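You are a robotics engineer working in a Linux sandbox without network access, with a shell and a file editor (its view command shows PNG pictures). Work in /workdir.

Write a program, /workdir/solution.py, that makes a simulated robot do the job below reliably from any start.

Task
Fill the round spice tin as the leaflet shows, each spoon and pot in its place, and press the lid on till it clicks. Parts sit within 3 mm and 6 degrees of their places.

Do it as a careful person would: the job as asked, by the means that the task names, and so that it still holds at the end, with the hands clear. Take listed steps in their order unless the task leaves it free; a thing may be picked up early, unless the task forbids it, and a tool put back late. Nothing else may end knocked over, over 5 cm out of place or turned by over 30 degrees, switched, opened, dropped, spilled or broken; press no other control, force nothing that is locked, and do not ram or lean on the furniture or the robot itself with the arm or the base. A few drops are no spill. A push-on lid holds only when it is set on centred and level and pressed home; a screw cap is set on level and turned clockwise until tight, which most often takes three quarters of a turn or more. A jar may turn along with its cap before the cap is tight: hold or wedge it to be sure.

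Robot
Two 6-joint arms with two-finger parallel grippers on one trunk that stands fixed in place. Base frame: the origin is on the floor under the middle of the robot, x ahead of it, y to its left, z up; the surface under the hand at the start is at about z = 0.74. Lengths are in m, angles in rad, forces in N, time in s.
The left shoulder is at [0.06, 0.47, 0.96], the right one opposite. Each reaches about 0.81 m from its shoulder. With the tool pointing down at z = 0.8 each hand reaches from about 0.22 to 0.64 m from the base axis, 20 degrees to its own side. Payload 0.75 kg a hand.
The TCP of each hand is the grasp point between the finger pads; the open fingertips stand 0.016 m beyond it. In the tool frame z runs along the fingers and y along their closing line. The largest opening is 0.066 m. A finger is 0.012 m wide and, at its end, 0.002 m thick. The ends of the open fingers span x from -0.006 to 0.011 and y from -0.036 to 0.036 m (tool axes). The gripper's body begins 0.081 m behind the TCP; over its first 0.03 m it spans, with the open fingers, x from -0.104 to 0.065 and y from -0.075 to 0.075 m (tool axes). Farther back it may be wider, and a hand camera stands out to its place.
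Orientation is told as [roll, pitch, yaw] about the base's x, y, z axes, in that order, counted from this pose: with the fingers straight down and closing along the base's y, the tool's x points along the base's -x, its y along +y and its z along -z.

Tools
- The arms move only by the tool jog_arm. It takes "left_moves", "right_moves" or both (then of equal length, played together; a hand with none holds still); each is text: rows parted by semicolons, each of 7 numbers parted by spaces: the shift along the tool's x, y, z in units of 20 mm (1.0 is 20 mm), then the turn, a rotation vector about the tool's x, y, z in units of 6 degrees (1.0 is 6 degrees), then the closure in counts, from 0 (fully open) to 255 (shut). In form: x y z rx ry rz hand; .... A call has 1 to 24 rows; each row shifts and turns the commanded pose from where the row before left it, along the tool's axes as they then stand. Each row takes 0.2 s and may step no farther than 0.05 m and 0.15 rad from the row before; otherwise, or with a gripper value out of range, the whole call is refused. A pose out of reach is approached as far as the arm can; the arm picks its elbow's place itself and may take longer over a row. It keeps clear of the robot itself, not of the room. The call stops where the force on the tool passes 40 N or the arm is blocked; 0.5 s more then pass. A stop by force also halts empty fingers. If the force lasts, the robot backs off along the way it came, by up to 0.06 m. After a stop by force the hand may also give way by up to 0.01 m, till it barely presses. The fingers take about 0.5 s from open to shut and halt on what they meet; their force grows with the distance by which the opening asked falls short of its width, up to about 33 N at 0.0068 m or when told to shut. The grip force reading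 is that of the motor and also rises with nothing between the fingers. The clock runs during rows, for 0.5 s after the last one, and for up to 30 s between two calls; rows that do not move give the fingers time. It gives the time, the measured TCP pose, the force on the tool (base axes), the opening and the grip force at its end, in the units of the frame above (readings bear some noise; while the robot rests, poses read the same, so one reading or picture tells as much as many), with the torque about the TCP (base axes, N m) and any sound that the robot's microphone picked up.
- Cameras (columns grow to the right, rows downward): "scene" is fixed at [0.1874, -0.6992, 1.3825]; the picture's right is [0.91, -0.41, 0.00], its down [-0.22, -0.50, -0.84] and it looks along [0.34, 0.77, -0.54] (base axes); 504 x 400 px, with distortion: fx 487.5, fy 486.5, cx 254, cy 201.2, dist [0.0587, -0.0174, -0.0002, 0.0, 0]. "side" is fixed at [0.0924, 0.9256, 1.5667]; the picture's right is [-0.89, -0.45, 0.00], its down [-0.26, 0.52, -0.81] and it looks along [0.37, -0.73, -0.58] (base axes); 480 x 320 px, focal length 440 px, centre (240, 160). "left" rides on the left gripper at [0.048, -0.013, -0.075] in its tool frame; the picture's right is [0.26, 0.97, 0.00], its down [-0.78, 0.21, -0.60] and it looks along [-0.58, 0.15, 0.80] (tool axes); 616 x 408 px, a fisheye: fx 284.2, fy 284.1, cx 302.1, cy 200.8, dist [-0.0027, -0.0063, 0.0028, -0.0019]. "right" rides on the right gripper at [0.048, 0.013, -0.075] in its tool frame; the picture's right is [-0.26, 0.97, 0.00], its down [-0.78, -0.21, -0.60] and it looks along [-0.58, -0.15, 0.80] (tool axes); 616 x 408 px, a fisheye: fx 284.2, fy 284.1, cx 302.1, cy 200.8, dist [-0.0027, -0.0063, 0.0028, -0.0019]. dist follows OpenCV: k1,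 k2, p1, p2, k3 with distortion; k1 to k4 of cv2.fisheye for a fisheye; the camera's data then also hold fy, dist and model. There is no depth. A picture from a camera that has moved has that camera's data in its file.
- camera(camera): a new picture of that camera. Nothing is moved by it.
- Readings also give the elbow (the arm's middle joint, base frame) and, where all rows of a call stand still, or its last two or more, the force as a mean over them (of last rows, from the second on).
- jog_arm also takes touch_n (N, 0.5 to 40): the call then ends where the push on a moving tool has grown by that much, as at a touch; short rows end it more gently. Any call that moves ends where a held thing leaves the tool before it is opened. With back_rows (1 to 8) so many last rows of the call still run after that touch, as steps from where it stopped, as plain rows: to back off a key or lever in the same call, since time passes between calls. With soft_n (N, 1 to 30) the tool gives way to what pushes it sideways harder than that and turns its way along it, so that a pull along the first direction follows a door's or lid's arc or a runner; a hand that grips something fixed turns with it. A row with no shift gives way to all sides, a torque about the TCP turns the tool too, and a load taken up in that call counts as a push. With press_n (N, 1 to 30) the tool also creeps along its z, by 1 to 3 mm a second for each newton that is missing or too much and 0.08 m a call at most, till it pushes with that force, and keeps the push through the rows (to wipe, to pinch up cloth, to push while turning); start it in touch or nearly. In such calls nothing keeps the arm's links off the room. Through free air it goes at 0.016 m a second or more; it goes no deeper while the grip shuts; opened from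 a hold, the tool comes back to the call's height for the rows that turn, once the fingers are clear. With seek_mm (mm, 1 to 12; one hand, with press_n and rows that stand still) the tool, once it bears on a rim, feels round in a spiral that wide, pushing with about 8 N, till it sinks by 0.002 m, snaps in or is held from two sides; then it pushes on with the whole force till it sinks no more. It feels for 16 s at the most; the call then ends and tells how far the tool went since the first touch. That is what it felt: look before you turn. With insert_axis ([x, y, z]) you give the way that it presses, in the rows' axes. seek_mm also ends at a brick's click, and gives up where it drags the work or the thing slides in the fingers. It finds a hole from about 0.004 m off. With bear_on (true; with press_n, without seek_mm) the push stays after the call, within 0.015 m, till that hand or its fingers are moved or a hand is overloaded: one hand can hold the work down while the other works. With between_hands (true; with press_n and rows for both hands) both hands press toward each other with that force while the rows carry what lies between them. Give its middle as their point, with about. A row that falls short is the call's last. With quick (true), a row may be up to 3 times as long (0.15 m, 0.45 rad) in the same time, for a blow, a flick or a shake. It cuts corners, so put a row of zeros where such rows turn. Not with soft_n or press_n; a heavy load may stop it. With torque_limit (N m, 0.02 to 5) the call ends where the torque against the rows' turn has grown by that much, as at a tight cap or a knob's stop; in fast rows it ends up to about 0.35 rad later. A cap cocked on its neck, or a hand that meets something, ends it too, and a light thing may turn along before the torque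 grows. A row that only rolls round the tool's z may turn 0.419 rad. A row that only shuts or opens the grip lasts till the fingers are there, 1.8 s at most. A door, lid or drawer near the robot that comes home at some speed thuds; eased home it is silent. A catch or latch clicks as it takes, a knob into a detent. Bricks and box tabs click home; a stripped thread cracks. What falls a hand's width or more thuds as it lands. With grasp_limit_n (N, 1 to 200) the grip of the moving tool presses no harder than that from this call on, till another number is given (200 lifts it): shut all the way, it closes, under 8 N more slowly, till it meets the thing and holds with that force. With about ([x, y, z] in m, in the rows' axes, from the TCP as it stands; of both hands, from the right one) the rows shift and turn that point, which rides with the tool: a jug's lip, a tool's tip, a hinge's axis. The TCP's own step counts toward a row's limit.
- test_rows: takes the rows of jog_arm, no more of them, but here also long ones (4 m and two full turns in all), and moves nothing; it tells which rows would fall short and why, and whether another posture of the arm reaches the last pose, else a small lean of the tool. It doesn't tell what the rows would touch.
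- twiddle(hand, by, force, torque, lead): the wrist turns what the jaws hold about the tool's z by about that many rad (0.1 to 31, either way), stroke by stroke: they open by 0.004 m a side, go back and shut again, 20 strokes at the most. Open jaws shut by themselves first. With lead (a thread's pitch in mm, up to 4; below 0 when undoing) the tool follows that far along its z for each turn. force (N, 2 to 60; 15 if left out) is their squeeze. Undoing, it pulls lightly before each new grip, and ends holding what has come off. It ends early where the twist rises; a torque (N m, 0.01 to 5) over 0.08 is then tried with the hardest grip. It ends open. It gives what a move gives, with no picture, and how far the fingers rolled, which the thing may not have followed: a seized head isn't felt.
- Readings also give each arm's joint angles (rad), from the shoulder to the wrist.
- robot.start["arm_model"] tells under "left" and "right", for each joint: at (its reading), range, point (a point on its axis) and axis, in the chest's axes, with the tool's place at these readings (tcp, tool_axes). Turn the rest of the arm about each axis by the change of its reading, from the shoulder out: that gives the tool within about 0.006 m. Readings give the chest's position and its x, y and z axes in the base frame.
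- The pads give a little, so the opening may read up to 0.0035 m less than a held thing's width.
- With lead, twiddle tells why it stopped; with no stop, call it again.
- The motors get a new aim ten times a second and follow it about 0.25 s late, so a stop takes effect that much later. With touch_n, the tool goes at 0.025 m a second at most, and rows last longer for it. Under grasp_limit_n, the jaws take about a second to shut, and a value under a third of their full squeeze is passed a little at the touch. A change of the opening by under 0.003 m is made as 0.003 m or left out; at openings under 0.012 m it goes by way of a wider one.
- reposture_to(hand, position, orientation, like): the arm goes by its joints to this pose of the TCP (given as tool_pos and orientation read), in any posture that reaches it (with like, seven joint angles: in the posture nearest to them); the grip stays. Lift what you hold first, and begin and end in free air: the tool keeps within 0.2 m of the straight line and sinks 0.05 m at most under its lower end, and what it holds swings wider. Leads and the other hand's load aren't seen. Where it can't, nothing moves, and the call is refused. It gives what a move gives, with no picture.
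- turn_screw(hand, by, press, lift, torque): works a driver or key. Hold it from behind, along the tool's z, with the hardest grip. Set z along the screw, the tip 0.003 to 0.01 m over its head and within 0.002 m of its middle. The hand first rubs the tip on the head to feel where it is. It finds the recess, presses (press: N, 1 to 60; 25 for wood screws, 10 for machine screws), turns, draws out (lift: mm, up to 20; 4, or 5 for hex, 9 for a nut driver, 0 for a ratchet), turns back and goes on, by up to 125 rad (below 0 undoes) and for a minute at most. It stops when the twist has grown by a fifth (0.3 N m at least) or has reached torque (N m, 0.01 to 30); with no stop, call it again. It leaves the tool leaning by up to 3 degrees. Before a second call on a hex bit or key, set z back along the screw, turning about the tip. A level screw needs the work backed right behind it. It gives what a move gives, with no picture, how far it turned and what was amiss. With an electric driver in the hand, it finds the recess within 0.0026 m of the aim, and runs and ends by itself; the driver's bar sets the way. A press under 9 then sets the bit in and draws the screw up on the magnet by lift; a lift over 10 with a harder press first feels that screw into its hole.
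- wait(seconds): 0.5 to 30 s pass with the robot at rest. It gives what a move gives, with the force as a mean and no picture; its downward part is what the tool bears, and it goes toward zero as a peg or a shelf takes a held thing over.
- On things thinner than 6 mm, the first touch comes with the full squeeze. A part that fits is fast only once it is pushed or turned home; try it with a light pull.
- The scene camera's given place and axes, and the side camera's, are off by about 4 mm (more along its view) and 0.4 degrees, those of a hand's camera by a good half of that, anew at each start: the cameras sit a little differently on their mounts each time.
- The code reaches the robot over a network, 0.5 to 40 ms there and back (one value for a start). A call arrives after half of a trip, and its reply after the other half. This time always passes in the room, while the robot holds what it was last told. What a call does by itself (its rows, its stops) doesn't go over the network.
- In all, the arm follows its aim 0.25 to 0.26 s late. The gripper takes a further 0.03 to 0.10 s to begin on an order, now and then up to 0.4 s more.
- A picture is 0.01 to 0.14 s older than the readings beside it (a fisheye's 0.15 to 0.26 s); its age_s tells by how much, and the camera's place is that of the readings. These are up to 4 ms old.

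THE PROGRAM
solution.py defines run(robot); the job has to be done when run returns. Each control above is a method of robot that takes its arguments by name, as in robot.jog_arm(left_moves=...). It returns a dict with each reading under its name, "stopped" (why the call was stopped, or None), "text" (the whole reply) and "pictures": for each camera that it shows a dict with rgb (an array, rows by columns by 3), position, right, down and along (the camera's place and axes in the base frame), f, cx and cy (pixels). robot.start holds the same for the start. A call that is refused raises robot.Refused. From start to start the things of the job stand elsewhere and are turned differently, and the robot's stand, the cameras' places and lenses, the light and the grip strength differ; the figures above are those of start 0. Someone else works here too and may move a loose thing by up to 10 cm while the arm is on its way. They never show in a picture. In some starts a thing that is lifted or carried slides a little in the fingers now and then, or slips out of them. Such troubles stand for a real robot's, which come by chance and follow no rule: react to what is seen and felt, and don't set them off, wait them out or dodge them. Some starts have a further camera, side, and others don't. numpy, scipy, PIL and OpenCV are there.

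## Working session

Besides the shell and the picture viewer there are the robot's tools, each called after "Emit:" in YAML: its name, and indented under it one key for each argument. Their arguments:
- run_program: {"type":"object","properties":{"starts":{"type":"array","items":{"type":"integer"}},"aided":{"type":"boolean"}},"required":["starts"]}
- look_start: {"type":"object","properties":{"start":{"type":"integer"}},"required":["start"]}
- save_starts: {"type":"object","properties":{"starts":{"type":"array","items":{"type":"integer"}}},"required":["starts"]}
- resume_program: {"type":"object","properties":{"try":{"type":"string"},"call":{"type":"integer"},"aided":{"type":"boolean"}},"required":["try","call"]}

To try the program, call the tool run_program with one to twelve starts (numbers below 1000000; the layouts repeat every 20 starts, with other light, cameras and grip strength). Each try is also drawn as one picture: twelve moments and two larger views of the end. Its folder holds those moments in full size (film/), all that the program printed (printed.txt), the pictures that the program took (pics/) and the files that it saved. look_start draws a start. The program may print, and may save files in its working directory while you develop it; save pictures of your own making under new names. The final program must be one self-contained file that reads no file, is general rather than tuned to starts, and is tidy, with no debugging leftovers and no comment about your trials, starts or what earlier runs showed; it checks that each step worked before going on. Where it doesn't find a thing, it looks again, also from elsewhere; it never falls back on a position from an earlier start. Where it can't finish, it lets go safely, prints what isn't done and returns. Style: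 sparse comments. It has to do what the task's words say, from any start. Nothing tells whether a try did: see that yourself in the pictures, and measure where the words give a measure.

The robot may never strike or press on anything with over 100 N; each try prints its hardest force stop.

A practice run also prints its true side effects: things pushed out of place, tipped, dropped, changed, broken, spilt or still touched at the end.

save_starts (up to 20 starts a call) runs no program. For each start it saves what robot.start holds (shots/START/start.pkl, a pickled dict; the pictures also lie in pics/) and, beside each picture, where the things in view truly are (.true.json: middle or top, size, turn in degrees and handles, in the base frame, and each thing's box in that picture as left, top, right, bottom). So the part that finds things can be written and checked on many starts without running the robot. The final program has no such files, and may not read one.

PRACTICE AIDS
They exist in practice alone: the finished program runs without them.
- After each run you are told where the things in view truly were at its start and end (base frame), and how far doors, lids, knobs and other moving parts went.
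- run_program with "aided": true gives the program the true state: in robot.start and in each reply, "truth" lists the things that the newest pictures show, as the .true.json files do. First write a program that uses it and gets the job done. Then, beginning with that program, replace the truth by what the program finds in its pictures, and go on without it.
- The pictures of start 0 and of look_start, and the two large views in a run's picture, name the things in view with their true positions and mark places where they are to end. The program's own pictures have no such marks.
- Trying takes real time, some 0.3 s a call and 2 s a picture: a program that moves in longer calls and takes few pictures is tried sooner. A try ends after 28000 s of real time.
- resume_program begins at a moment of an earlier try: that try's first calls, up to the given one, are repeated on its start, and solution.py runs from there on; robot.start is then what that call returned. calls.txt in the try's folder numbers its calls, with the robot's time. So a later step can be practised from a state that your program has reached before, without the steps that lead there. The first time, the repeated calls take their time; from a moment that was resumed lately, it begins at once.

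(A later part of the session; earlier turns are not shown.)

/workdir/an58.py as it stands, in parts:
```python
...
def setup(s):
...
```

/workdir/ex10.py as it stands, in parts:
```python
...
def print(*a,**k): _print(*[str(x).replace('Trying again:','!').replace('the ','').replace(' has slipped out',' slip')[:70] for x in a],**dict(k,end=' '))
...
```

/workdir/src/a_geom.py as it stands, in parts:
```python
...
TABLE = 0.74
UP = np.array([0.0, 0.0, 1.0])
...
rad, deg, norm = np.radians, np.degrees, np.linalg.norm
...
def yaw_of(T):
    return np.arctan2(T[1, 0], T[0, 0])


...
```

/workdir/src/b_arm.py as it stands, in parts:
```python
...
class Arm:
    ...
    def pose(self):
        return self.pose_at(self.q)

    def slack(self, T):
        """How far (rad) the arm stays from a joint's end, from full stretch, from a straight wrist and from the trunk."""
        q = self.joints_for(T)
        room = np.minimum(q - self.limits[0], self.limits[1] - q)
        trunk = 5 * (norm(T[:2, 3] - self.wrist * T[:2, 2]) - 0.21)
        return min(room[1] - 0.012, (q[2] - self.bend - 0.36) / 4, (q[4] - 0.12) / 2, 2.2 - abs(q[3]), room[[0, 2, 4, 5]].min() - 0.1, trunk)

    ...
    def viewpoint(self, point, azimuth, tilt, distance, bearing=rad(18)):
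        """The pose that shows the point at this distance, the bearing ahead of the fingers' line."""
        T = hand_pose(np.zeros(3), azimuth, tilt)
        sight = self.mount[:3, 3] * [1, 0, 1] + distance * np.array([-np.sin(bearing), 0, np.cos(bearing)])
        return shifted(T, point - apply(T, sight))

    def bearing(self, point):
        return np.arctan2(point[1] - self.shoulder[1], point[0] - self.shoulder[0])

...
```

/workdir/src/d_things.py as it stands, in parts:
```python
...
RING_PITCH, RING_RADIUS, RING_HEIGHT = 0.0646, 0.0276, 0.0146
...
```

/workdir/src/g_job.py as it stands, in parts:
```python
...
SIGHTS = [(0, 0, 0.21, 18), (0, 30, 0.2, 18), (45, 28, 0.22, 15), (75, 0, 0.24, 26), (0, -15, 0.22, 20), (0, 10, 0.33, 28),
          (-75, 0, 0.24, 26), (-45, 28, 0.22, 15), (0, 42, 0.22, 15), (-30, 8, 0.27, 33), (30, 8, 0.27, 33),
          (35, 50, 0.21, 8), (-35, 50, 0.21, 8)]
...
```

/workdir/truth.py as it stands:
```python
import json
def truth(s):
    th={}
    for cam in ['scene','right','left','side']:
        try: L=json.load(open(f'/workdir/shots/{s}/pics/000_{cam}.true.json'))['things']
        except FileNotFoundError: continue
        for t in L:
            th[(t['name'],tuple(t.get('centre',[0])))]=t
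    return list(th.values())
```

```bash
cd /workdir && cat lv.py && python3 lv.py 032_start58 t | grep -v "^cal\|^tin" | cut -c1-170 | sed -n 1,140p
```

```text
# usage: lv.py run [text from to] | [pic i j k ...]
from lab import *
import lab
lab.note=lambda *a,**k:0
def tru(TR,name,T):
    c=apply(T,[0,0,{'spoon':.031,'lid':.032,'spice tin':.022}.get(name,.027)]); t=[t for t in TR if t['name'].endswith(name)]
    if not t: return ''
    t=min(t,key=lambda t:norm(c-t['centre'])); return '| err %s yaw %d tilt %d'%((c-t['centre'])*1e3,t['yaw'],t['tilt'])
def txt(L,a=0,b=10**9,calls=False):
    n=0; TR=[]; np.set_printoptions(precision=1)
    for i,e in enumerate(L):
        t=e['tag']
        if t=='call': n=e['n']
        if t=='call' and e['r'].get('truth'): TR=e['r']['truth']
        if not a<=i<b: continue
        P=lambda T:'%s yaw %.0f lean %.1f'%(T[:3,3]*1e3,deg(yaw_of(T)),deg(lean_of(T)))
        if t=='call':
            r=e['r']
            if calls or r.get('stopped') or 'sound' in r.get('text','').lower() or 'hear' in r.get('text',''):
                h='left' if 'left_moves' in e['kw'] else 'right'
                print(i,'#',n,e['name'],h,round(r.get('time',0),1),r.get('stopped'),np.array(r.get(h+'_tool_pos',0))*1e3,np.array(r.get(h+'_force',0)),r.get(h+'_opening'),[r[k] for k in r if 'sound' in k])
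        elif t=='fit': print(i,'#',n,'fit',e['name'],'%.2f/%d n%d'%(e['share'],e['count'],e['n']),P(e['T']),'d',(e['T'][:3,3]-e['guess'][:3,3])*1e3,tru(TR,e['name'],e['T']))
        elif t=="tin" and (calls or e["share"]<.5): print(i,'#',n,'tin','%.2f/%d'%(e['share'],e['count']),P(e['T']),tru(TR,'spice tin',e['T']))
        elif t=='plan': print(i,'#',n,'PLAN',e['name'],e['h'],'merit %.1f tilt %.0f az %.0f -> %.0f tilt %.0f'%(e['merit'],deg(tilt_of(e['start'])),deg(azimuth_of(e['start'])),deg(azimuth_of(e['end'])),deg(tilt_of(e['end']))))
        elif t=='gripped': print(i,'#',n,'gripped',e['opening'])
        elif t=='down': print(i,'#',n,'down',e['miss']*1e3,'lean %.1f'%deg(e['lean']))
        elif t=='sits': print(i,'#',n,'SITS',e['name'],e['miss'][:3]*1e3,deg(e['miss'][3:]))
        elif t=='calib': print(i,'#',n,'calib',P(e['tin']),np.abs(e['misses']).mean(0))
        elif t=='search': print(i,'#',n,'SEARCH',e['name'],'%.2f'%e['merit'],P(e['T']),tru(TR,e['name'],e['T']))
        elif t=='msg': print(i,'#',n,'MSG',e['text'])
def pic(L,idx,out='v/a.png',cols=3):
    ims=[]
    for i in idx:
        e=L[i]; v=e['v']
        if e['tag'] in('fit','search'):
            th=[t for t in leaflet() if t.name==e['name']][0]; T=e['T']
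            r={'spoon':(77,51),'lid':(308,204)}.get(th.name,(154,102)); im,d=big(v,v.project(apply(T,th.grip_point*(.65 if th.name=='spoon' else 1))),r,308/r[0],.75); O=th.outline(T)
        else: im,d=big(v,s=1,g=.75); T=e.get('T'); O=tin_outline
        if T is not None:
            for p,_,_ in O(apply(inv(T),v.eye)):
                if len(p): d(v.project(apply(T,p)),(255,0,255),1)
        cv2.putText(im,str(i),(5,20),0,.7,(255,255,0),2); ims.append(im)
    mont(ims,out,min(cols,len(ims)))
if __name__=='__main__':
    L=load(sys.argv[1]); m=sys.argv[2] if len(sys.argv)>2 else 't'; a=[int(x) for x in sys.argv[3:]]
    if m=='p': pic(L,a)
    else: txt(L,*a,calls=m=='c')
94 # 74 MSG tin again [ 0.2 -0.1 -0.3]
95 # 74 calib [ 406.1 -119.9  740. ] yaw -100 lean 0.0 [0.4 0.4 0.4 0.5 0.4 0.5]
129 # 106 fit spoon 0.73/41 n16 [673.5 119.5 747.9] yaw -106 lean 0.7 d [ 1.5 -0.5 -0.1] | err [-0.6 -1.1 -0.1] yaw -107 tilt 0
130 # 106 fit spoon 0.76/44 n16 [673.3 119.7 748. ] yaw -110 lean 0.3 d [ 2.5 -3.9 -0. ] | err [-0.7 -1.5 -0. ] yaw -107 tilt 0
131 # 106 fit spoon 0.84/52 n16 [677.8 119.5 748. ] yaw -110 lean 0.3 d [-0.2 -1.7  0. ] | err [ 3.7 -1.6  0. ] yaw -107 tilt 0
132 # 106 fit spoon 0.70/43 n16 [656.2  51.4 748.1] yaw -110 lean 0.3 d [ 2.2 -0.2  0.1] | err [ 2.3 -2.5  0. ] yaw -107 tilt 0
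133 # 106 fit spoon 0.79/45 n16 [653.4  52.8 747.9] yaw -104 lean 0.5 d [ 0.6  1.2 -0.1] | err [-0.9 -1.2 -0.1] yaw -107 tilt 0
134 # 106 fit spoon 0.67/41 n16 [656.4  51.7 748. ] yaw -109 lean 0.2 d [-0.  -1.1 -0. ] | err [ 2.3 -2.4 -0. ] yaw -107 tilt 0
136 # 106 fit lid 0.68/148 n1 [ 648.8 -113.5  738.3] yaw 0 lean 0.0 d [ 3.2  0.5 -1.7] | err [ 1.8 -3.5 -1.7] yaw 90 tilt 0
137 # 106 fit lid 0.70/153 n1 [ 648.8 -112.3  739.5] yaw 0 lean 0.6 d [ 3.2  1.7 -0.5] | err [ 1.7 -2.6 -0.5] yaw 90 tilt 0
138 # 106 fit lid 0.68/148 n1 [ 648.6 -113.6  739.8] yaw -0 lean 0.1 d [ 3.   0.4 -0.2] | err [ 1.6 -3.6 -0.2] yaw 90 tilt 0
139 # 106 fit lid 0.17/36 n1 [584.8 294.9 740. ] yaw -1 lean 0.9 d [ 1.6 -1.5 -0. ] | err [-62.6 405.   -0. ] yaw 90 tilt 0
140 # 106 fit lid 0.17/46 n1 [586.6 292.2 740.4] yaw -6 lean 3.0 d [ 3.4 -4.2  0.4] | err [-61.8 401.3   0.4] yaw 90 tilt 0
141 # 106 fit lid 0.26/70 n1 [597.5 291.5 740.2] yaw 1 lean 1.9 d [14.3 -4.9  0.2] | err [-49.1 400.5   0.2] yaw 90 tilt 0
142 # 106 fit lid 0.14/33 n1 [549.7 294.9 740.1] yaw -0 lean 0.1 d [-3.5  0.9  0.1] | err [-97.4 404.9   0.1] yaw 90 tilt 0
143 # 106 fit lid 0.19/52 n1 [568.5 293.1 740.9] yaw 3 lean 2.3 d [15.3 -0.9  0.9] | err [-79.7 402.6   0.8] yaw 90 tilt 0
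144 # 106 fit lid 0.19/43 n1 [575.2 289.4 741.1] yaw 8 lean 2.4 d [22.  -4.6  1.1] | err [-72.7 398.4   1.1] yaw 90 tilt 0
145 # 106 fit lid 0.08/17 n1 [583.8 261.9 740.3] yaw 0 lean 0.6 d [3.  2.7 0.3] | err [-63.2 371.6   0.3] yaw 90 tilt 0
146 # 106 fit lid 0.15/41 n1 [585.1 276.4 742. ] yaw -5 lean 4.6 d [ 4.3 17.2  2. ] | err [-63.2 384.2   1.9] yaw 90 tilt 0
147 # 106 fit lid 0.15/40 n1 [585.4 263.7 740.7] yaw -17 lean 3.7 d [4.6 4.5 0.7] | err [-63.2 372.4   0.6] yaw 90 tilt 0
149 # 106 PLAN spoon left merit -9.6 tilt 52 az -10 -> -85 tilt 52
153 # 109 fit spoon 0.73/33 n16 [672.7 119.6 747.7] yaw -108 lean 1.3 d [-2.6 -1.  -0.3] | err [-2.  -1.4 -0.3] yaw -107 tilt 0
158 # 113 fit spoon 0.90/56 n16 [672.1 119.7 747. ] yaw -109 lean 1.8 d [-0.7  0.  -0.7] | err [-2.9 -1.4 -1. ] yaw -107 tilt 0
163 # 117 gripped 0.0159
164 # 117 PLAN spoon left merit -7.0 tilt 52 az -60 -> -105 tilt 52
165 # 117 MSG turn 280 merit -5.2 az -81
180 # 128 fit spoon 0.62/55 n10 [ 358.4 -184.9  780.6] yaw 180 lean 1.5 d [  2.4 -14.8  -2.5] | err [ 2.1 -0.6 -0.4] yaw -179 tilt 1
192 # 138 tin 0.48/153 [ 406.9 -120.1  739.4] yaw -100 lean 0.7 | err [ 3.1 -1.9 -0.6] yaw -100 tilt 0
193 # 138 fit spoon 0.55/24 n5 [ 356.3 -179.2  748.3] yaw -179 lean 1.0 d [ 1.5 -7.6 -0.5] | err [ 1.9 -1.3  0.3] yaw -178 tilt 1
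194 # 138 down [ 0.7 -0.8  4.4] lean 1.1
214 # 154 fit spoon 0.65/100 n8 [ 355.1 -180.5  743.6] yaw -179 lean 0.8 d [-0.3 -0.5  0.8] | err [ 1.  -2.1 -0.4] yaw -178 tilt 0
215 # 154 SITS spoon [-0.4 -0.2  0.8] [ -0.5  -0.7 -79.3]
217 # 154 PLAN square 50 right merit -13.4 tilt 0 az 49 -> 49 tilt 0
222 # 157 fit spoon 0.59/27 n8 [ 355.  -180.6  744. ] yaw 180 lean 0.6 d [ 0. -0.  0.] | err [ 0.9 -2.2 -0. ] yaw -178 tilt 0
223 # 157 SITS spoon [-0.1  0.2  0. ] [ -0.3  -0.6 -80.3]
229 # 161 fit spoon 0.64/32 n8 [ 355.4 -180.9  743.7] yaw -180 lean 1.3 d [ 0.5 -0.5  0.1] | err [ 1.1 -2.3 -0.3] yaw -178 tilt 0
230 # 161 SITS spoon [0.3 0.  0.1] [ -0.5  -1.2 -79.8]
234 # 164 gripped 0.0069
235 # 164 MSG miss [ 0.1 -0.5]
251 # 176 fit spoon 0.64/94 n8 [ 355.  -180.8  744.3] yaw -134 lean 1.1 d [ 0.  -0.2  1. ] | err [ 0.4 -2.4  0.3] yaw -134 tilt 0
252 # 176 SITS spoon [ 0.4 -0.   1. ] [ -0.7   0.6 -34. ]
254 # 176 PLAN square 50 right merit -13.7 tilt 0 az 80 -> 80 tilt 0
259 # 179 fit spoon 0.62/28 n8 [ 355.1 -180.2  742.9] yaw -134 lean 1.3 d [ 0.1  0.1 -0. ] | err [ 0.6 -1.8 -1.1] yaw -134 tilt 0
260 # 179 SITS spoon [ 0.6  0.5 -0. ] [ -1.1   0.9 -34.2]
266 # 183 fit spoon 0.57/28 n8 [ 354.4 -180.1  743.6] yaw -134 lean 1.8 d [-0.6  0.5 -0.1] | err [ 0.3 -1.8 -0.4] yaw -134 tilt 0
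267 # 183 SITS spoon [ 0.2  0.8 -0.1] [ -1.2   1.6 -34.5]
271 # 186 gripped 0.0071
272 # 186 MSG miss [-1.2 -1. ]
291 # 201 fit spoon 0.61/82 n8 [ 355.4 -181.1  744.1] yaw -101 lean 4.4 d [ 0.2 -0.6  0.8] | err [ 1.3 -3.3  0.1] yaw -102 tilt 6
292 # 201 SITS spoon [ 1.  -2.5  0.7] [ 4.2  1.8 -1. ]
294 # 201 PLAN square 50 right merit -13.7 tilt 0 az 80 -> 80 tilt 0
299 # 204 fit spoon 0.53/21 n8 [ 355.2 -180.9  743.4] yaw -129 lean 4.3 d [ 0.  -0.5 -0.1] | err [ 0.1 -3.2 -0.7] yaw -102 tilt 6
300 # 204 SITS spoon [-0.2 -2.3 -0.2] [  4.2   0.7 -28.6]
306 # 208 fit spoon 0.62/26 n8 [ 354.8 -181.   743.9] yaw -101 lean 4.6 d [ 0.1 -0.3 -0.1] | err [ 0.9 -3.2 -0.2] yaw -102 tilt 6
307 # 208 SITS spoon [ 1.1 -2.1 -0.2] [ 4.1  2.2 -1. ]
310 # 210 gripped 0.0078
311 # 210 MSG miss [-2.7  4. ]
331 # 226 fit spoon 0.67/92 n8 [ 354.8 -180.7  744.6] yaw -102 lean 0.8 d [-0.2 -0.1  1. ] | err [ 0.8 -3.3  0.6] yaw -102 tilt 0
332 # 226 SITS spoon [-0.1  0.2  1. ] [-0.5  0.2 -2.5]
334 # 226 PLAN spoon left merit -7.1 tilt 52 az -60 -> -105 tilt 52
340 # 231 fit spoon 0.74/31 n16 [653.   53.3 747.9] yaw -106 lean 0.2 d [-0.4  0.4 -0.1] | err [-0.9  0.3 -0.1] yaw -107 tilt 0
345 # 235 fit spoon 0.77/48 n16 [652.6  53.3 747. ] yaw -105 lean 0.8 d [-0.4  0.  -0.9] | err [-1.6  0.7 -1. ] yaw -107 tilt 0
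349 # 239 jog_arm left 418.4 stopped in row 4 (left hand): the held thing left the tool; the commanded pose is now the measured one [652.4  56.4 802.3] [ 9.4 -4.6  0.6] 0
350 # 239 MSG the left arm was stopped: stopped in row 4 (left hand): the held thing left the tool; the commanded pose is now the measured one
361 # 247 tin 0.45/132 [417.1 -56.7 739.2] yaw -100 lean 0.3 | err [13.2 61.2 -0.8] yaw -100 tilt 0
362 # 247 tin 0.42/145 [ 455.6 -161.8  739.1] yaw -100 lean 0.1 | err [ 51.6 -43.8  -0.9] yaw -100 tilt 0
363 # 247 tin 0.49/137 [ 345.4 -142.4  739.2] yaw -100 lean 0.2 | err [-58.6 -24.3  -0.8] yaw -100 tilt 0
397 # 279 fit spoon 0.83/52 n16 [651.   50.  747.9] yaw 133 lean 1.3 d [ 1.8 -1.6 -0.1] | err [-1.3 -4.4 -0.1] yaw -54 tilt 4
398 # 279 fit spoon 0.75/45 n16 [650.1  53.8 748. ] yaw -51 lean 1.7 d [ 0.9  2.2 -0. ] | err [-1.4 -0.4 -0. ] yaw -54 tilt 4
399 # 279 fit spoon 0.72/43 n16 [655.8  53.5 747.9] yaw -78 lean 0.8 d [ 0.6 -0.5 -0.1] | err [ 3.4 -1.6 -0.1] yaw -54 tilt 4
401 # 279 fit lid 0.67/159 n1 [ 648.8 -113.5  738.7] yaw 0 lean 0.0 d [ 3.2 -0.7 -1.3] | err [ 1.7 -3.5 -1.3] yaw 90 tilt 0
402 # 279 fit lid 0.69/144 n1 [ 648.6 -112.1  739.8] yaw 0 lean 0.6 d [ 3.   0.7 -0.2] | err [ 1.5 -2.4 -0.2] yaw 90 tilt 0
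403 # 279 fit lid 0.67/131 n1 [ 648.8 -113.5  739.9] yaw -0 lean 0.3 d [ 3.2 -0.7 -0.1] | err [ 1.7 -3.4 -0.1] yaw 90 tilt 0
404 # 279 fit lid 0.16/34 n1 [583.8 295.5 740.5] yaw 0 lean 0.6 d [0.6 2.7 0.5] | err [-63.3 405.2   0.5] yaw 90 tilt 0
405 # 279 fit lid 0.24/65 n1 [587.1 292.7 740.6] yaw -2 lean 3.0 d [ 3.9 -0.1  0.6] | err [-61.5 402.2   0.5] yaw 90 tilt 0
406 # 279 fit lid 0.14/20 n1 [583. 296. 740.] yaw -0 lean 0.2 d [-0.2  3.2 -0. ] | err [-64.1 406.1  -0. ] yaw 90 tilt 0
407 # 279 fit lid 0.17/32 n1 [630.9 295.8 740.1] yaw -1 lean 0.4 d [6.9 4.2 0.1] | err [-15.9 405.8   0.1] yaw 90 tilt 0
408 # 279 fit lid 0.16/30 n1 [631.4 295.6 740.4] yaw 5 lean 0.6 d [7.4 4.  0.4] | err [-15.9 405.9   0.4] yaw 90 tilt 0
409 # 279 fit lid 0.14/38 n1 [617.4 293.1 740. ] yaw 9 lean 1.2 d [-6.6  1.5  0. ] | err [-29.9 402.5   0. ] yaw 90 tilt 0
411 # 279 PLAN spoon left merit -7.1 tilt 48 az -22 -> -115 tilt 48
415 # 282 fit spoon 0.97/30 n16 [651.1  54.9 747.9] yaw -54 lean 1.2 d [ 0.1  4.9 -0.1] | err [-1.4  0.3 -0.1] yaw -54 tilt 4
422 # 288 fit spoon 0.63/40 n16 [651.1  51.9 747.8] yaw -53 lean 5.5 d [-14.4   3.   -0.2] | err [-2.8 -0.8 -0.4] yaw -54 tilt 4
425 # 290 gripped 0.0076
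431 # 295 fit spoon 0.79/26 n16 [656.4  57.1 748.1] yaw -19 lean 9.1 d [ 1.7  7.6 -0. ] | err [ 0.5 -1.1 -0.3] yaw -21 tilt 6
438 # 301 fit spoon 0.65/41 n16 [653.6  54.7 748. ] yaw -20 lean 7.0 d [-2.8 -2.4 -0.1] | err [-1.9 -1.7 -0.2] yaw -21 tilt 6
441 # 303 gripped 0.0069
442 # 303 MSG stem [ 0.1 -3.2]
444 # 304 MSG turn 0 merit -2.9 az -104
451 # 310 MSG DROP spoon 8
452 # 310 MSG the spoon has slipped out
461 # 316 tin 0.46/137 [417.6 -57.  738.7] yaw -100 lean 0.1 | err [13.6 61.  -1.3] yaw -100 tilt 0
462 # 316 tin 0.39/133 [467.  -98.6 738.9] yaw -100 lean 0.2 | err [63.  19.4 -1.1] yaw -100 tilt 0
463 # 316 tin 0.12/16 [538.2 134.5 741.2] yaw -101 lean 0.1 | err [134.2 252.5   1.2] yaw -100 tilt 0
498 # 348 fit lid 0.67/139 n1 [ 648.8 -113.5  738.6] yaw 0 lean 0.2 d [ 3.2 -0.7 -1.4] | err [ 1.9 -3.4 -1.4] yaw 90 tilt 0
499 # 348 fit lid 0.65/165 n1 [ 648.6 -113.8  739.5] yaw -0 lean 0.1 d [ 3.  -1.  -0.5] | err [ 1.6 -3.8 -0.5] yaw 90 tilt 0
500 # 348 fit lid 0.63/165 n1 [ 647.7 -111.1  739.6] yaw -0 lean 0.1 d [ 2.1  1.7 -0.4] | err [ 0.7 -1.  -0.4] yaw 90 tilt 0
501 # 348 fit lid 0.16/39 n1 [584.  296.3 739.6] yaw 1 lean 0.8 d [ 2.  -1.3 -0.4] | err [-63.  406.7  -0.4] yaw 90 tilt 0
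502 # 348 fit lid 0.13/25 n1 [581.6 295.5 740.5] yaw -3 lean 2.1 d [-0.4 -2.1  0.5] | err [-66.4 404.9   0.4] yaw 90 tilt 0
503 # 348 fit lid 0.19/53 n1 [586.7 292.5 740.6] yaw -2 lean 2.5 d [ 4.7 -5.1  0.6] | err [-61.6 401.9   0.5] yaw 90 tilt 0
504 # 348 SEARCH spoon 0.85 [ 359.2 -163.4  744.8] yaw -158 lean 70.9 | err [ 2.3 -2.8 -0.1] yaw 19 tilt 74
506 # 348 PLAN spoon right merit -5.8 tilt -15 az 112 -> 170 tilt 56
513 # 354 fit spoon 0.69/59 n7 [ 358.4 -162.7  744.9] yaw -159 lean 69.8 d [-3.8  0.7  0.1] | err [ 1.9 -2.2  0.6] yaw 19 tilt 74
520 # 360 fit spoon 0.65/56 n7 [ 357.7 -162.   745.6] yaw -158 lean 67.7 d [ 0.8 -1.9  0.7] | err [ 1.  -2.   2.3] yaw 19 tilt 74
523 # 362 gripped 0.0069
524 # 362 MSG turn 270 merit -2.2 az 165
538 # 374 tin 0.47/25 [ 407.7 -120.8  742.1] yaw -100 lean 0.4 | err [ 3.8 -2.9  2.1] yaw -100 tilt 0
540 # 374 fit spoon 0.57/50 n10 [ 330.8 -102.7  779.4] yaw 170 lean 2.5 d [11.1 -1.1  2.5] | err [ 2.1 -1.9  2.3] yaw -17 tilt 4
554 # 385 fit spoon 0.61/27 n5 [ 329.4 -106.   752.5] yaw 171 lean 1.2 d [-1.2  0.   0. ] | err [ 0.9 -2.5  1.5] yaw -17 tilt 3
555 # 385 down [0.3 1.9 9.8] lean 1.3
574 # 400 fit spoon 0.56/74 n8 [ 329.3 -106.1  743.5] yaw -15 lean 0.6 d [0.1 0.5 1. ] | err [ 1.1 -2.9 -0.5] yaw -17 tilt 0
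575 # 400 SITS spoon [-0.   0.8  1. ] [-0.9 -0.1 85.1]
577 # 400 PLAN square 50 right merit -14.0 tilt 0 az 117 -> 117 tilt 0
582 # 403 fit spoon 0.54/22 n8 [ 329.1 -106.   743.3] yaw -14 lean 1.3 d [-0.   0.3 -0. ] | err [ 1.1 -2.3 -0.7] yaw -17 tilt 0
583 # 403 SITS spoon [-0.1  0.8 -0. ] [-0.7  1.1 86.4]
591 # 409 fit spoon 0.71/29 n8 [ 328.8 -106.   744.3] yaw -15 lean 1.0 d [ 0.2  0.5 -0.4] | err [ 0.8 -2.4  0.3] yaw -17 tilt 0
592 # 409 SITS spoon [-0.1  1.  -0.4] [-0.5  0.3 85. ]
598 # 414 gripped 0.0071
599 # 414 MSG miss [ 1.4 -0.7]
618 # 429 fit spoon 0.56/74 n8 [ 329.  -107.   743.5] yaw -66 lean 0.8 d [-0.1 -0.1  1.1] | err [ 1.3 -2.2 -0.5] yaw -63 tilt 0
619 # 429 SITS spoon [ 0.3 -0.3  1.1] [ 0.5  0.6 34.2]
621 # 429 PLAN square 50 right merit -13.9 tilt 0 az 80 -> 80 tilt 0
626 # 432 fit spoon 0.78/32 n8 [ 328.9 -107.   742.5] yaw -60 lean 1.0 d [-0.1 -0.   0.1] | err [ 1.3 -1.7 -1.5] yaw -63 tilt 0
627 # 432 SITS spoon [0.4 0.1 0.1] [-0.   1.2 39.5]
633 # 436 fit spoon 0.75/30 n8 [ 328.1 -106.9  744.2] yaw -62 lean 1.0 d [-0.1 -0.1  0.1] | err [ 0.6 -2.1  0.2] yaw -63 tilt 0
634 # 436 SITS spoon [ 0.3 -0.1  0.1] [ 0.4  0.5 37.6]
642 # 443 gripped 0.0076
643 # 443 MSG miss [-1.2  0.5]
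661 # 457 fit spoon 0.68/99 n8 [ 328.9 -106.1  743.8] yaw -99 lean 4.1 d [-0.3  0.3  1.3] | err [ 1.3 -1.4 -0.3] yaw -99 tilt 5
662 # 457 SITS spoon [0.9 1.8 1.2] [-3.4  2.7  0.8]
664 # 457 PLAN square 50 right merit -13.9 tilt 0 az 80 -> 80 tilt 0
669 # 460 fit spoon 0.66/27 n8 [ 329.1 -106.5  743.2] yaw -107 lean 3.8 d [0.2 0.3 0.2] | err [ 1.3 -1.9 -0.8] yaw -99 tilt 5
670 # 460 SITS spoon [1.2 1.7 0.2] [-3.3  2.1 -6.9]
677 # 465 fit spoon 0.66/31 n8 [ 327.9 -106.2  744.7] yaw -99 lean 4.3 d [-0.5  0.7  0.4] | err [ 0.8 -1.8  0.6] yaw -99 tilt 5
678 # 465 SITS spoon [0.9 2.1 0.3] [-3.   3.2  0.5]
685 # 471 gripped 0.0071
686 # 471 MSG miss [-2.2 -3.1]
705 # 486 fit spoon 0.68/96 n8 [ 328.7 -109.   743.6] yaw -100 lean 3.6 d [0.7 0.5 1.3] | err [ 1.8 -1.4 -0.5] yaw -100 tilt 5
706 # 486 SITS spoon [1.7 1.9 1.2] [-3.2  2.3 -0.6]
708 # 486 PLAN square 50 right merit -13.9 tilt 0 az 81 -> 81 tilt 0
713 # 489 fit spoon 0.79/33 n8 [ 327.5 -109.3  743.5] yaw -99 lean 4.9 d [0.1 0.4 0.3] | err [ 1.3 -1.4 -0.6] yaw -100 tilt 5
```

```bash
cd /workdir && cat an58.py an83.py; ls runs | tail -30; ls shots | head -50 | tr '\n' ' '
```

```text
from lab import *
from truth import truth
import time
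def setup(s):
    st=pickle.load(open(f'shots/{s}/start.pkl','rb')); arms=[Arm(FR(st),h) for h in('left','right')]
    tr={}
    for t in truth(s): tr.setdefault(t['name'],[]).append(t)
    t=tr['spice tin'][0]; tin=upright([*t['centre'][:2],TABLE],rad(t['yaw'])); things=leaflet(); ground=list(circle(tin[:3,3],.1,16)[0])
    sp=sorted(tr.get('spice spoon',[]),key=lambda t:-t['centre'][1])
    for th in things:
        t=(sp.pop(0) if sp else None) if th.name=='spoon' else tr.get('spice tin lid' if th.name=='lid' else th.name,[None])[0]
        if t: th.pose=upright([*t['centre'][:2],TABLE+.008*(th.name=='spoon')],rad(t['yaw'])); ground+=list(circle(th.pose[:3,3],th.solids[0][2]+.005,16)[0])
    return arms,tin,things,ground
if __name__=='__main__':
  last={}
  def note(tag,**k): last.update(k)
  import lab; lab.note=note
  for s in range(0,20,2):
    arms,tin,things,ground=setup(s); out=''
    for th in things[:-1]:
        if th.round and th.pose is not None:
            sc=Scene(tin,[t for t in things if t is not th],ground); p=best_grip(arms,sc,th,tin@th.place)
            out+=' | %s %s'%(th.name[:2],'none' if not p else '%s%d %.1f c%.0f'%(p.arm.name[0],deg(tilt_of(p.start)),p.merit,1e3*sc.clearance(apply(last['end'],hand_points(th.release)))))
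        th.pose=tin@th.place
    print(s,out)
from lv import *
L=load(sys.argv[1]); C=[(i,e) for i,e in enumerate(L) if e['tag']=='cal']
for i,e in C: print(i,e['h'][0],e['share'] and '%.2f'%e['share'],end=' | ')
print(); np.set_printoptions(precision=1)
for i,e in C[::6]: print(i,e['h'],1e3*e['v'].mount[:3,3],deg(rotvec(e['v'].mount[:3,:3])))
025_start34
025_start35
025_start36
025_start37
025_start38
025_start39
026_start40
026_start41
026_start42
026_start43
026_start44
026_start45
026_start46
026_start47
026_start48
026_start49
027_start50
027_start51
027_start52
027_start53
027_start54
027_start55
028_start56
028_start57
029_start57
032_start58
032_start59
032_start60
032_start61
032_start62
0 1 10 11 12 13 14 15 16 17 18 19 2 3 4 5 6 7 8 9 
```

```bash
cd /workdir && cat > an85.py <<'EOF'
from an58 import *
for s in range(20):
    arms,tin,things,ground=setup(s); m=tin[:3,3]+RING_HEIGHT*UP; out='%2d %s yaw %4.0f '%(s,tin[:2,3].round(3),deg(yaw_of(tin)))
    for arm in arms:
        out+=' '+''.join('#' if arm.slack(arm.viewpoint(m,arm.bearing(m)+rad(a),rad(t),d,rad(b)))>.02 else '.' for a,t,d,b in SIGHTS)
    print(out,' spoons',[t.pose[:2,3].round(2) for t in things[:2] if t.pose is not None],'lid',things[-1].pose[:2,3].round(2) if things[-1].pose is not None else None)
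EOF
python3 an85.py
```

```text
 0 [ 0.42 -0.12] yaw  -85  .##..#.####.# ########.####  spoons [array([0.65, 0.12]), array([0.66, 0.05])] lid [ 0.67 -0.13]
 1 [ 0.38 -0.12] yaw  -84  .##..#.####.# ########.####  spoons [array([0.68, 0.14]), array([0.69, 0.06])] lid [ 0.62 -0.11]
 2 [ 0.4  -0.12] yaw  -90  .##..#.####.# ########.####  spoons [array([0.64, 0.15]), array([0.66, 0.08])] lid [ 0.63 -0.13]
 3 [ 0.41 -0.12] yaw  -78  .##..#.####.# ########.####  spoons [array([0.66, 0.12]), array([0.67, 0.06])] lid [ 0.65 -0.12]
 4 [ 0.41 -0.12] yaw  -99  .##..#.####.# ########.####  spoons [array([0.66, 0.13]), array([0.66, 0.06])] lid [ 0.66 -0.11]
 5 [ 0.39 -0.12] yaw  -93  .##..#.####.# ########.####  spoons [array([0.68, 0.14]), array([0.68, 0.07])] lid [ 0.65 -0.14]
 6 [ 0.4  -0.11] yaw  -98  .##..#.####.# ########.####  spoons [array([0.68, 0.14]), array([0.66, 0.07])] lid [ 0.64 -0.12]
 7 [ 0.4  -0.11] yaw  -94  .##..#.####.# ########.####  spoons [array([0.65, 0.14]), array([0.67, 0.07])] lid [ 0.64 -0.11]
 8 [ 0.39 -0.12] yaw  -90  .##..#.####.# ########.####  spoons [array([0.65, 0.13]), array([0.68, 0.06])] lid [ 0.63 -0.13]
 9 [ 0.42 -0.11] yaw  -86  .##..#.####.# ########.####  spoons [array([0.68, 0.13]), array([0.7 , 0.06])] lid [ 0.65 -0.11]
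10 [ 0.4  -0.12] yaw  -81  .##..#.####.# ########.####  spoons [array([0.66, 0.13]), array([0.66, 0.06])] lid [ 0.64 -0.13]
11 [ 0.39 -0.11] yaw  -97  .##..#.#.##.# ########.####  spoons [array([0.64, 0.14]), array([0.64, 0.07])] lid [ 0.64 -0.1 ]
12 [ 0.39 -0.12] yaw  -82  .##..#.####.# ########.####  spoons [array([0.66, 0.12]), array([0.67, 0.05])] lid [ 0.64 -0.11]
13 [ 0.4  -0.11] yaw  -87  .##..#.#.##.# ########.####  spoons [array([0.64, 0.12]), array([0.65, 0.05])] lid [ 0.64 -0.12]
14 [ 0.39 -0.14] yaw  -92  .##..#.####.# ########.####  spoons [array([0.64, 0.15]), array([0.66, 0.08])] lid [ 0.64 -0.11]
15 [ 0.4 -0.1] yaw  -89  .##..#.#.##.# ########.####  spoons [array([0.67, 0.12]), array([0.66, 0.06])] lid [ 0.66 -0.12]
16 [ 0.41 -0.12] yaw  -95  .##..#.####.# ########.####  spoons [array([0.67, 0.12]), array([0.69, 0.05])] lid [ 0.66 -0.11]
17 [ 0.38 -0.11] yaw  -98  .##..#.#.##.# ########.####  spoons [array([0.67, 0.11]), array([0.66, 0.04])] lid [ 0.63 -0.11]
18 [ 0.4  -0.12] yaw -100  .##..#.####.# ########.####  spoons [array([0.67, 0.12]), array([0.65, 0.05])] lid [ 0.65 -0.11]
19 [ 0.43 -0.12] yaw  -89  .#...#..###.# ########.####  spoons [array([0.66, 0.15]), array([0.64, 0.08])] lid [ 0.65 -0.12]
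```

```bash
cd /workdir && cat > an85.py <<'EOF'
from an58 import *
arms,tin,things,ground=setup(0); arm=arms[0]
for xy in [(.38,-.11),(.41,-.12),(.43,-.13),(.45,-.14),(.47,-.16),(.43,-.21),(.5,-.19)]:
    m=np.r_[xy,TABLE+RING_HEIGHT]; out=str(xy).ljust(14)
    for arm in arms:
      for a,t,d,b in SIGHTS:
        k=next((k for k in range(5) if arm.slack(arm.viewpoint(m,arm.bearing(m)+rad(a),rad(t+6*k),d,rad(b)))>.02),'.'); out+=str(k)
      out+='  '
    print(out)
EOF
python3 an85.py; python3 an83.py 032_start60
```

```text
(0.38, -0.11) 200..0.0.00.0  00000000.0000  
(0.41, -0.12) 300..0.0000.0  00000000.0000  
(0.43, -0.13) 401..0.1011.0  00000000.0000  
(0.45, -0.14) 402..0.201100  00000000.0000  
(0.47, -0.16) .0...1..02200  00000000.0000  
(0.43, -0.21) .1...1..033.1  00000000.0000  
(0.5, -0.19)  .2...2..04422  00001000.0000  
46 r 0.78 | 47 r 0.78 | 48 r 0.79 | 49 r 0.74 | 50 r 0.75 | 51 r 0.82 | 52 r 0.84 | 53 r 0.78 | 54 r 0.80 | 55 r 0.82 | 56 r 0.75 | 57 r 0.73 | 73 l 0.77 | 74 l 0.81 | 75 l 0.81 | 76 l None | 122 r 0.76 | 123 r 0.73 | 124 r 0.82 | 125 r 0.73 | 126 r 0.69 | 127 r 0.83 | 128 r 0.85 | 129 r 0.80 | 130 r 0.80 | 131 r 0.82 | 132 r 0.75 | 133 r 0.76 | 155 l 0.80 | 156 l 0.78 | 157 l 0.78 | 158 l 0.84 | 159 l 0.84 | 160 l None | 
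46 right [ 49.3  12.9 -72.3] [-25.6 -33.4 101. ]
52 right [ 49.3  12.9 -72.3] [-25.6 -33.4 101. ]
73 left [ 45.8 -10.7 -76.6] [-31.  -24.   72.3]
124 right [ 49.3  13.  -72.3] [-25.6 -33.4 101.1]
130 right [ 49.3  13.  -72.3] [-25.6 -33.4 101.1]
157 left [ 45.8 -10.7 -76.4] [-31.  -24.   72.3]
```

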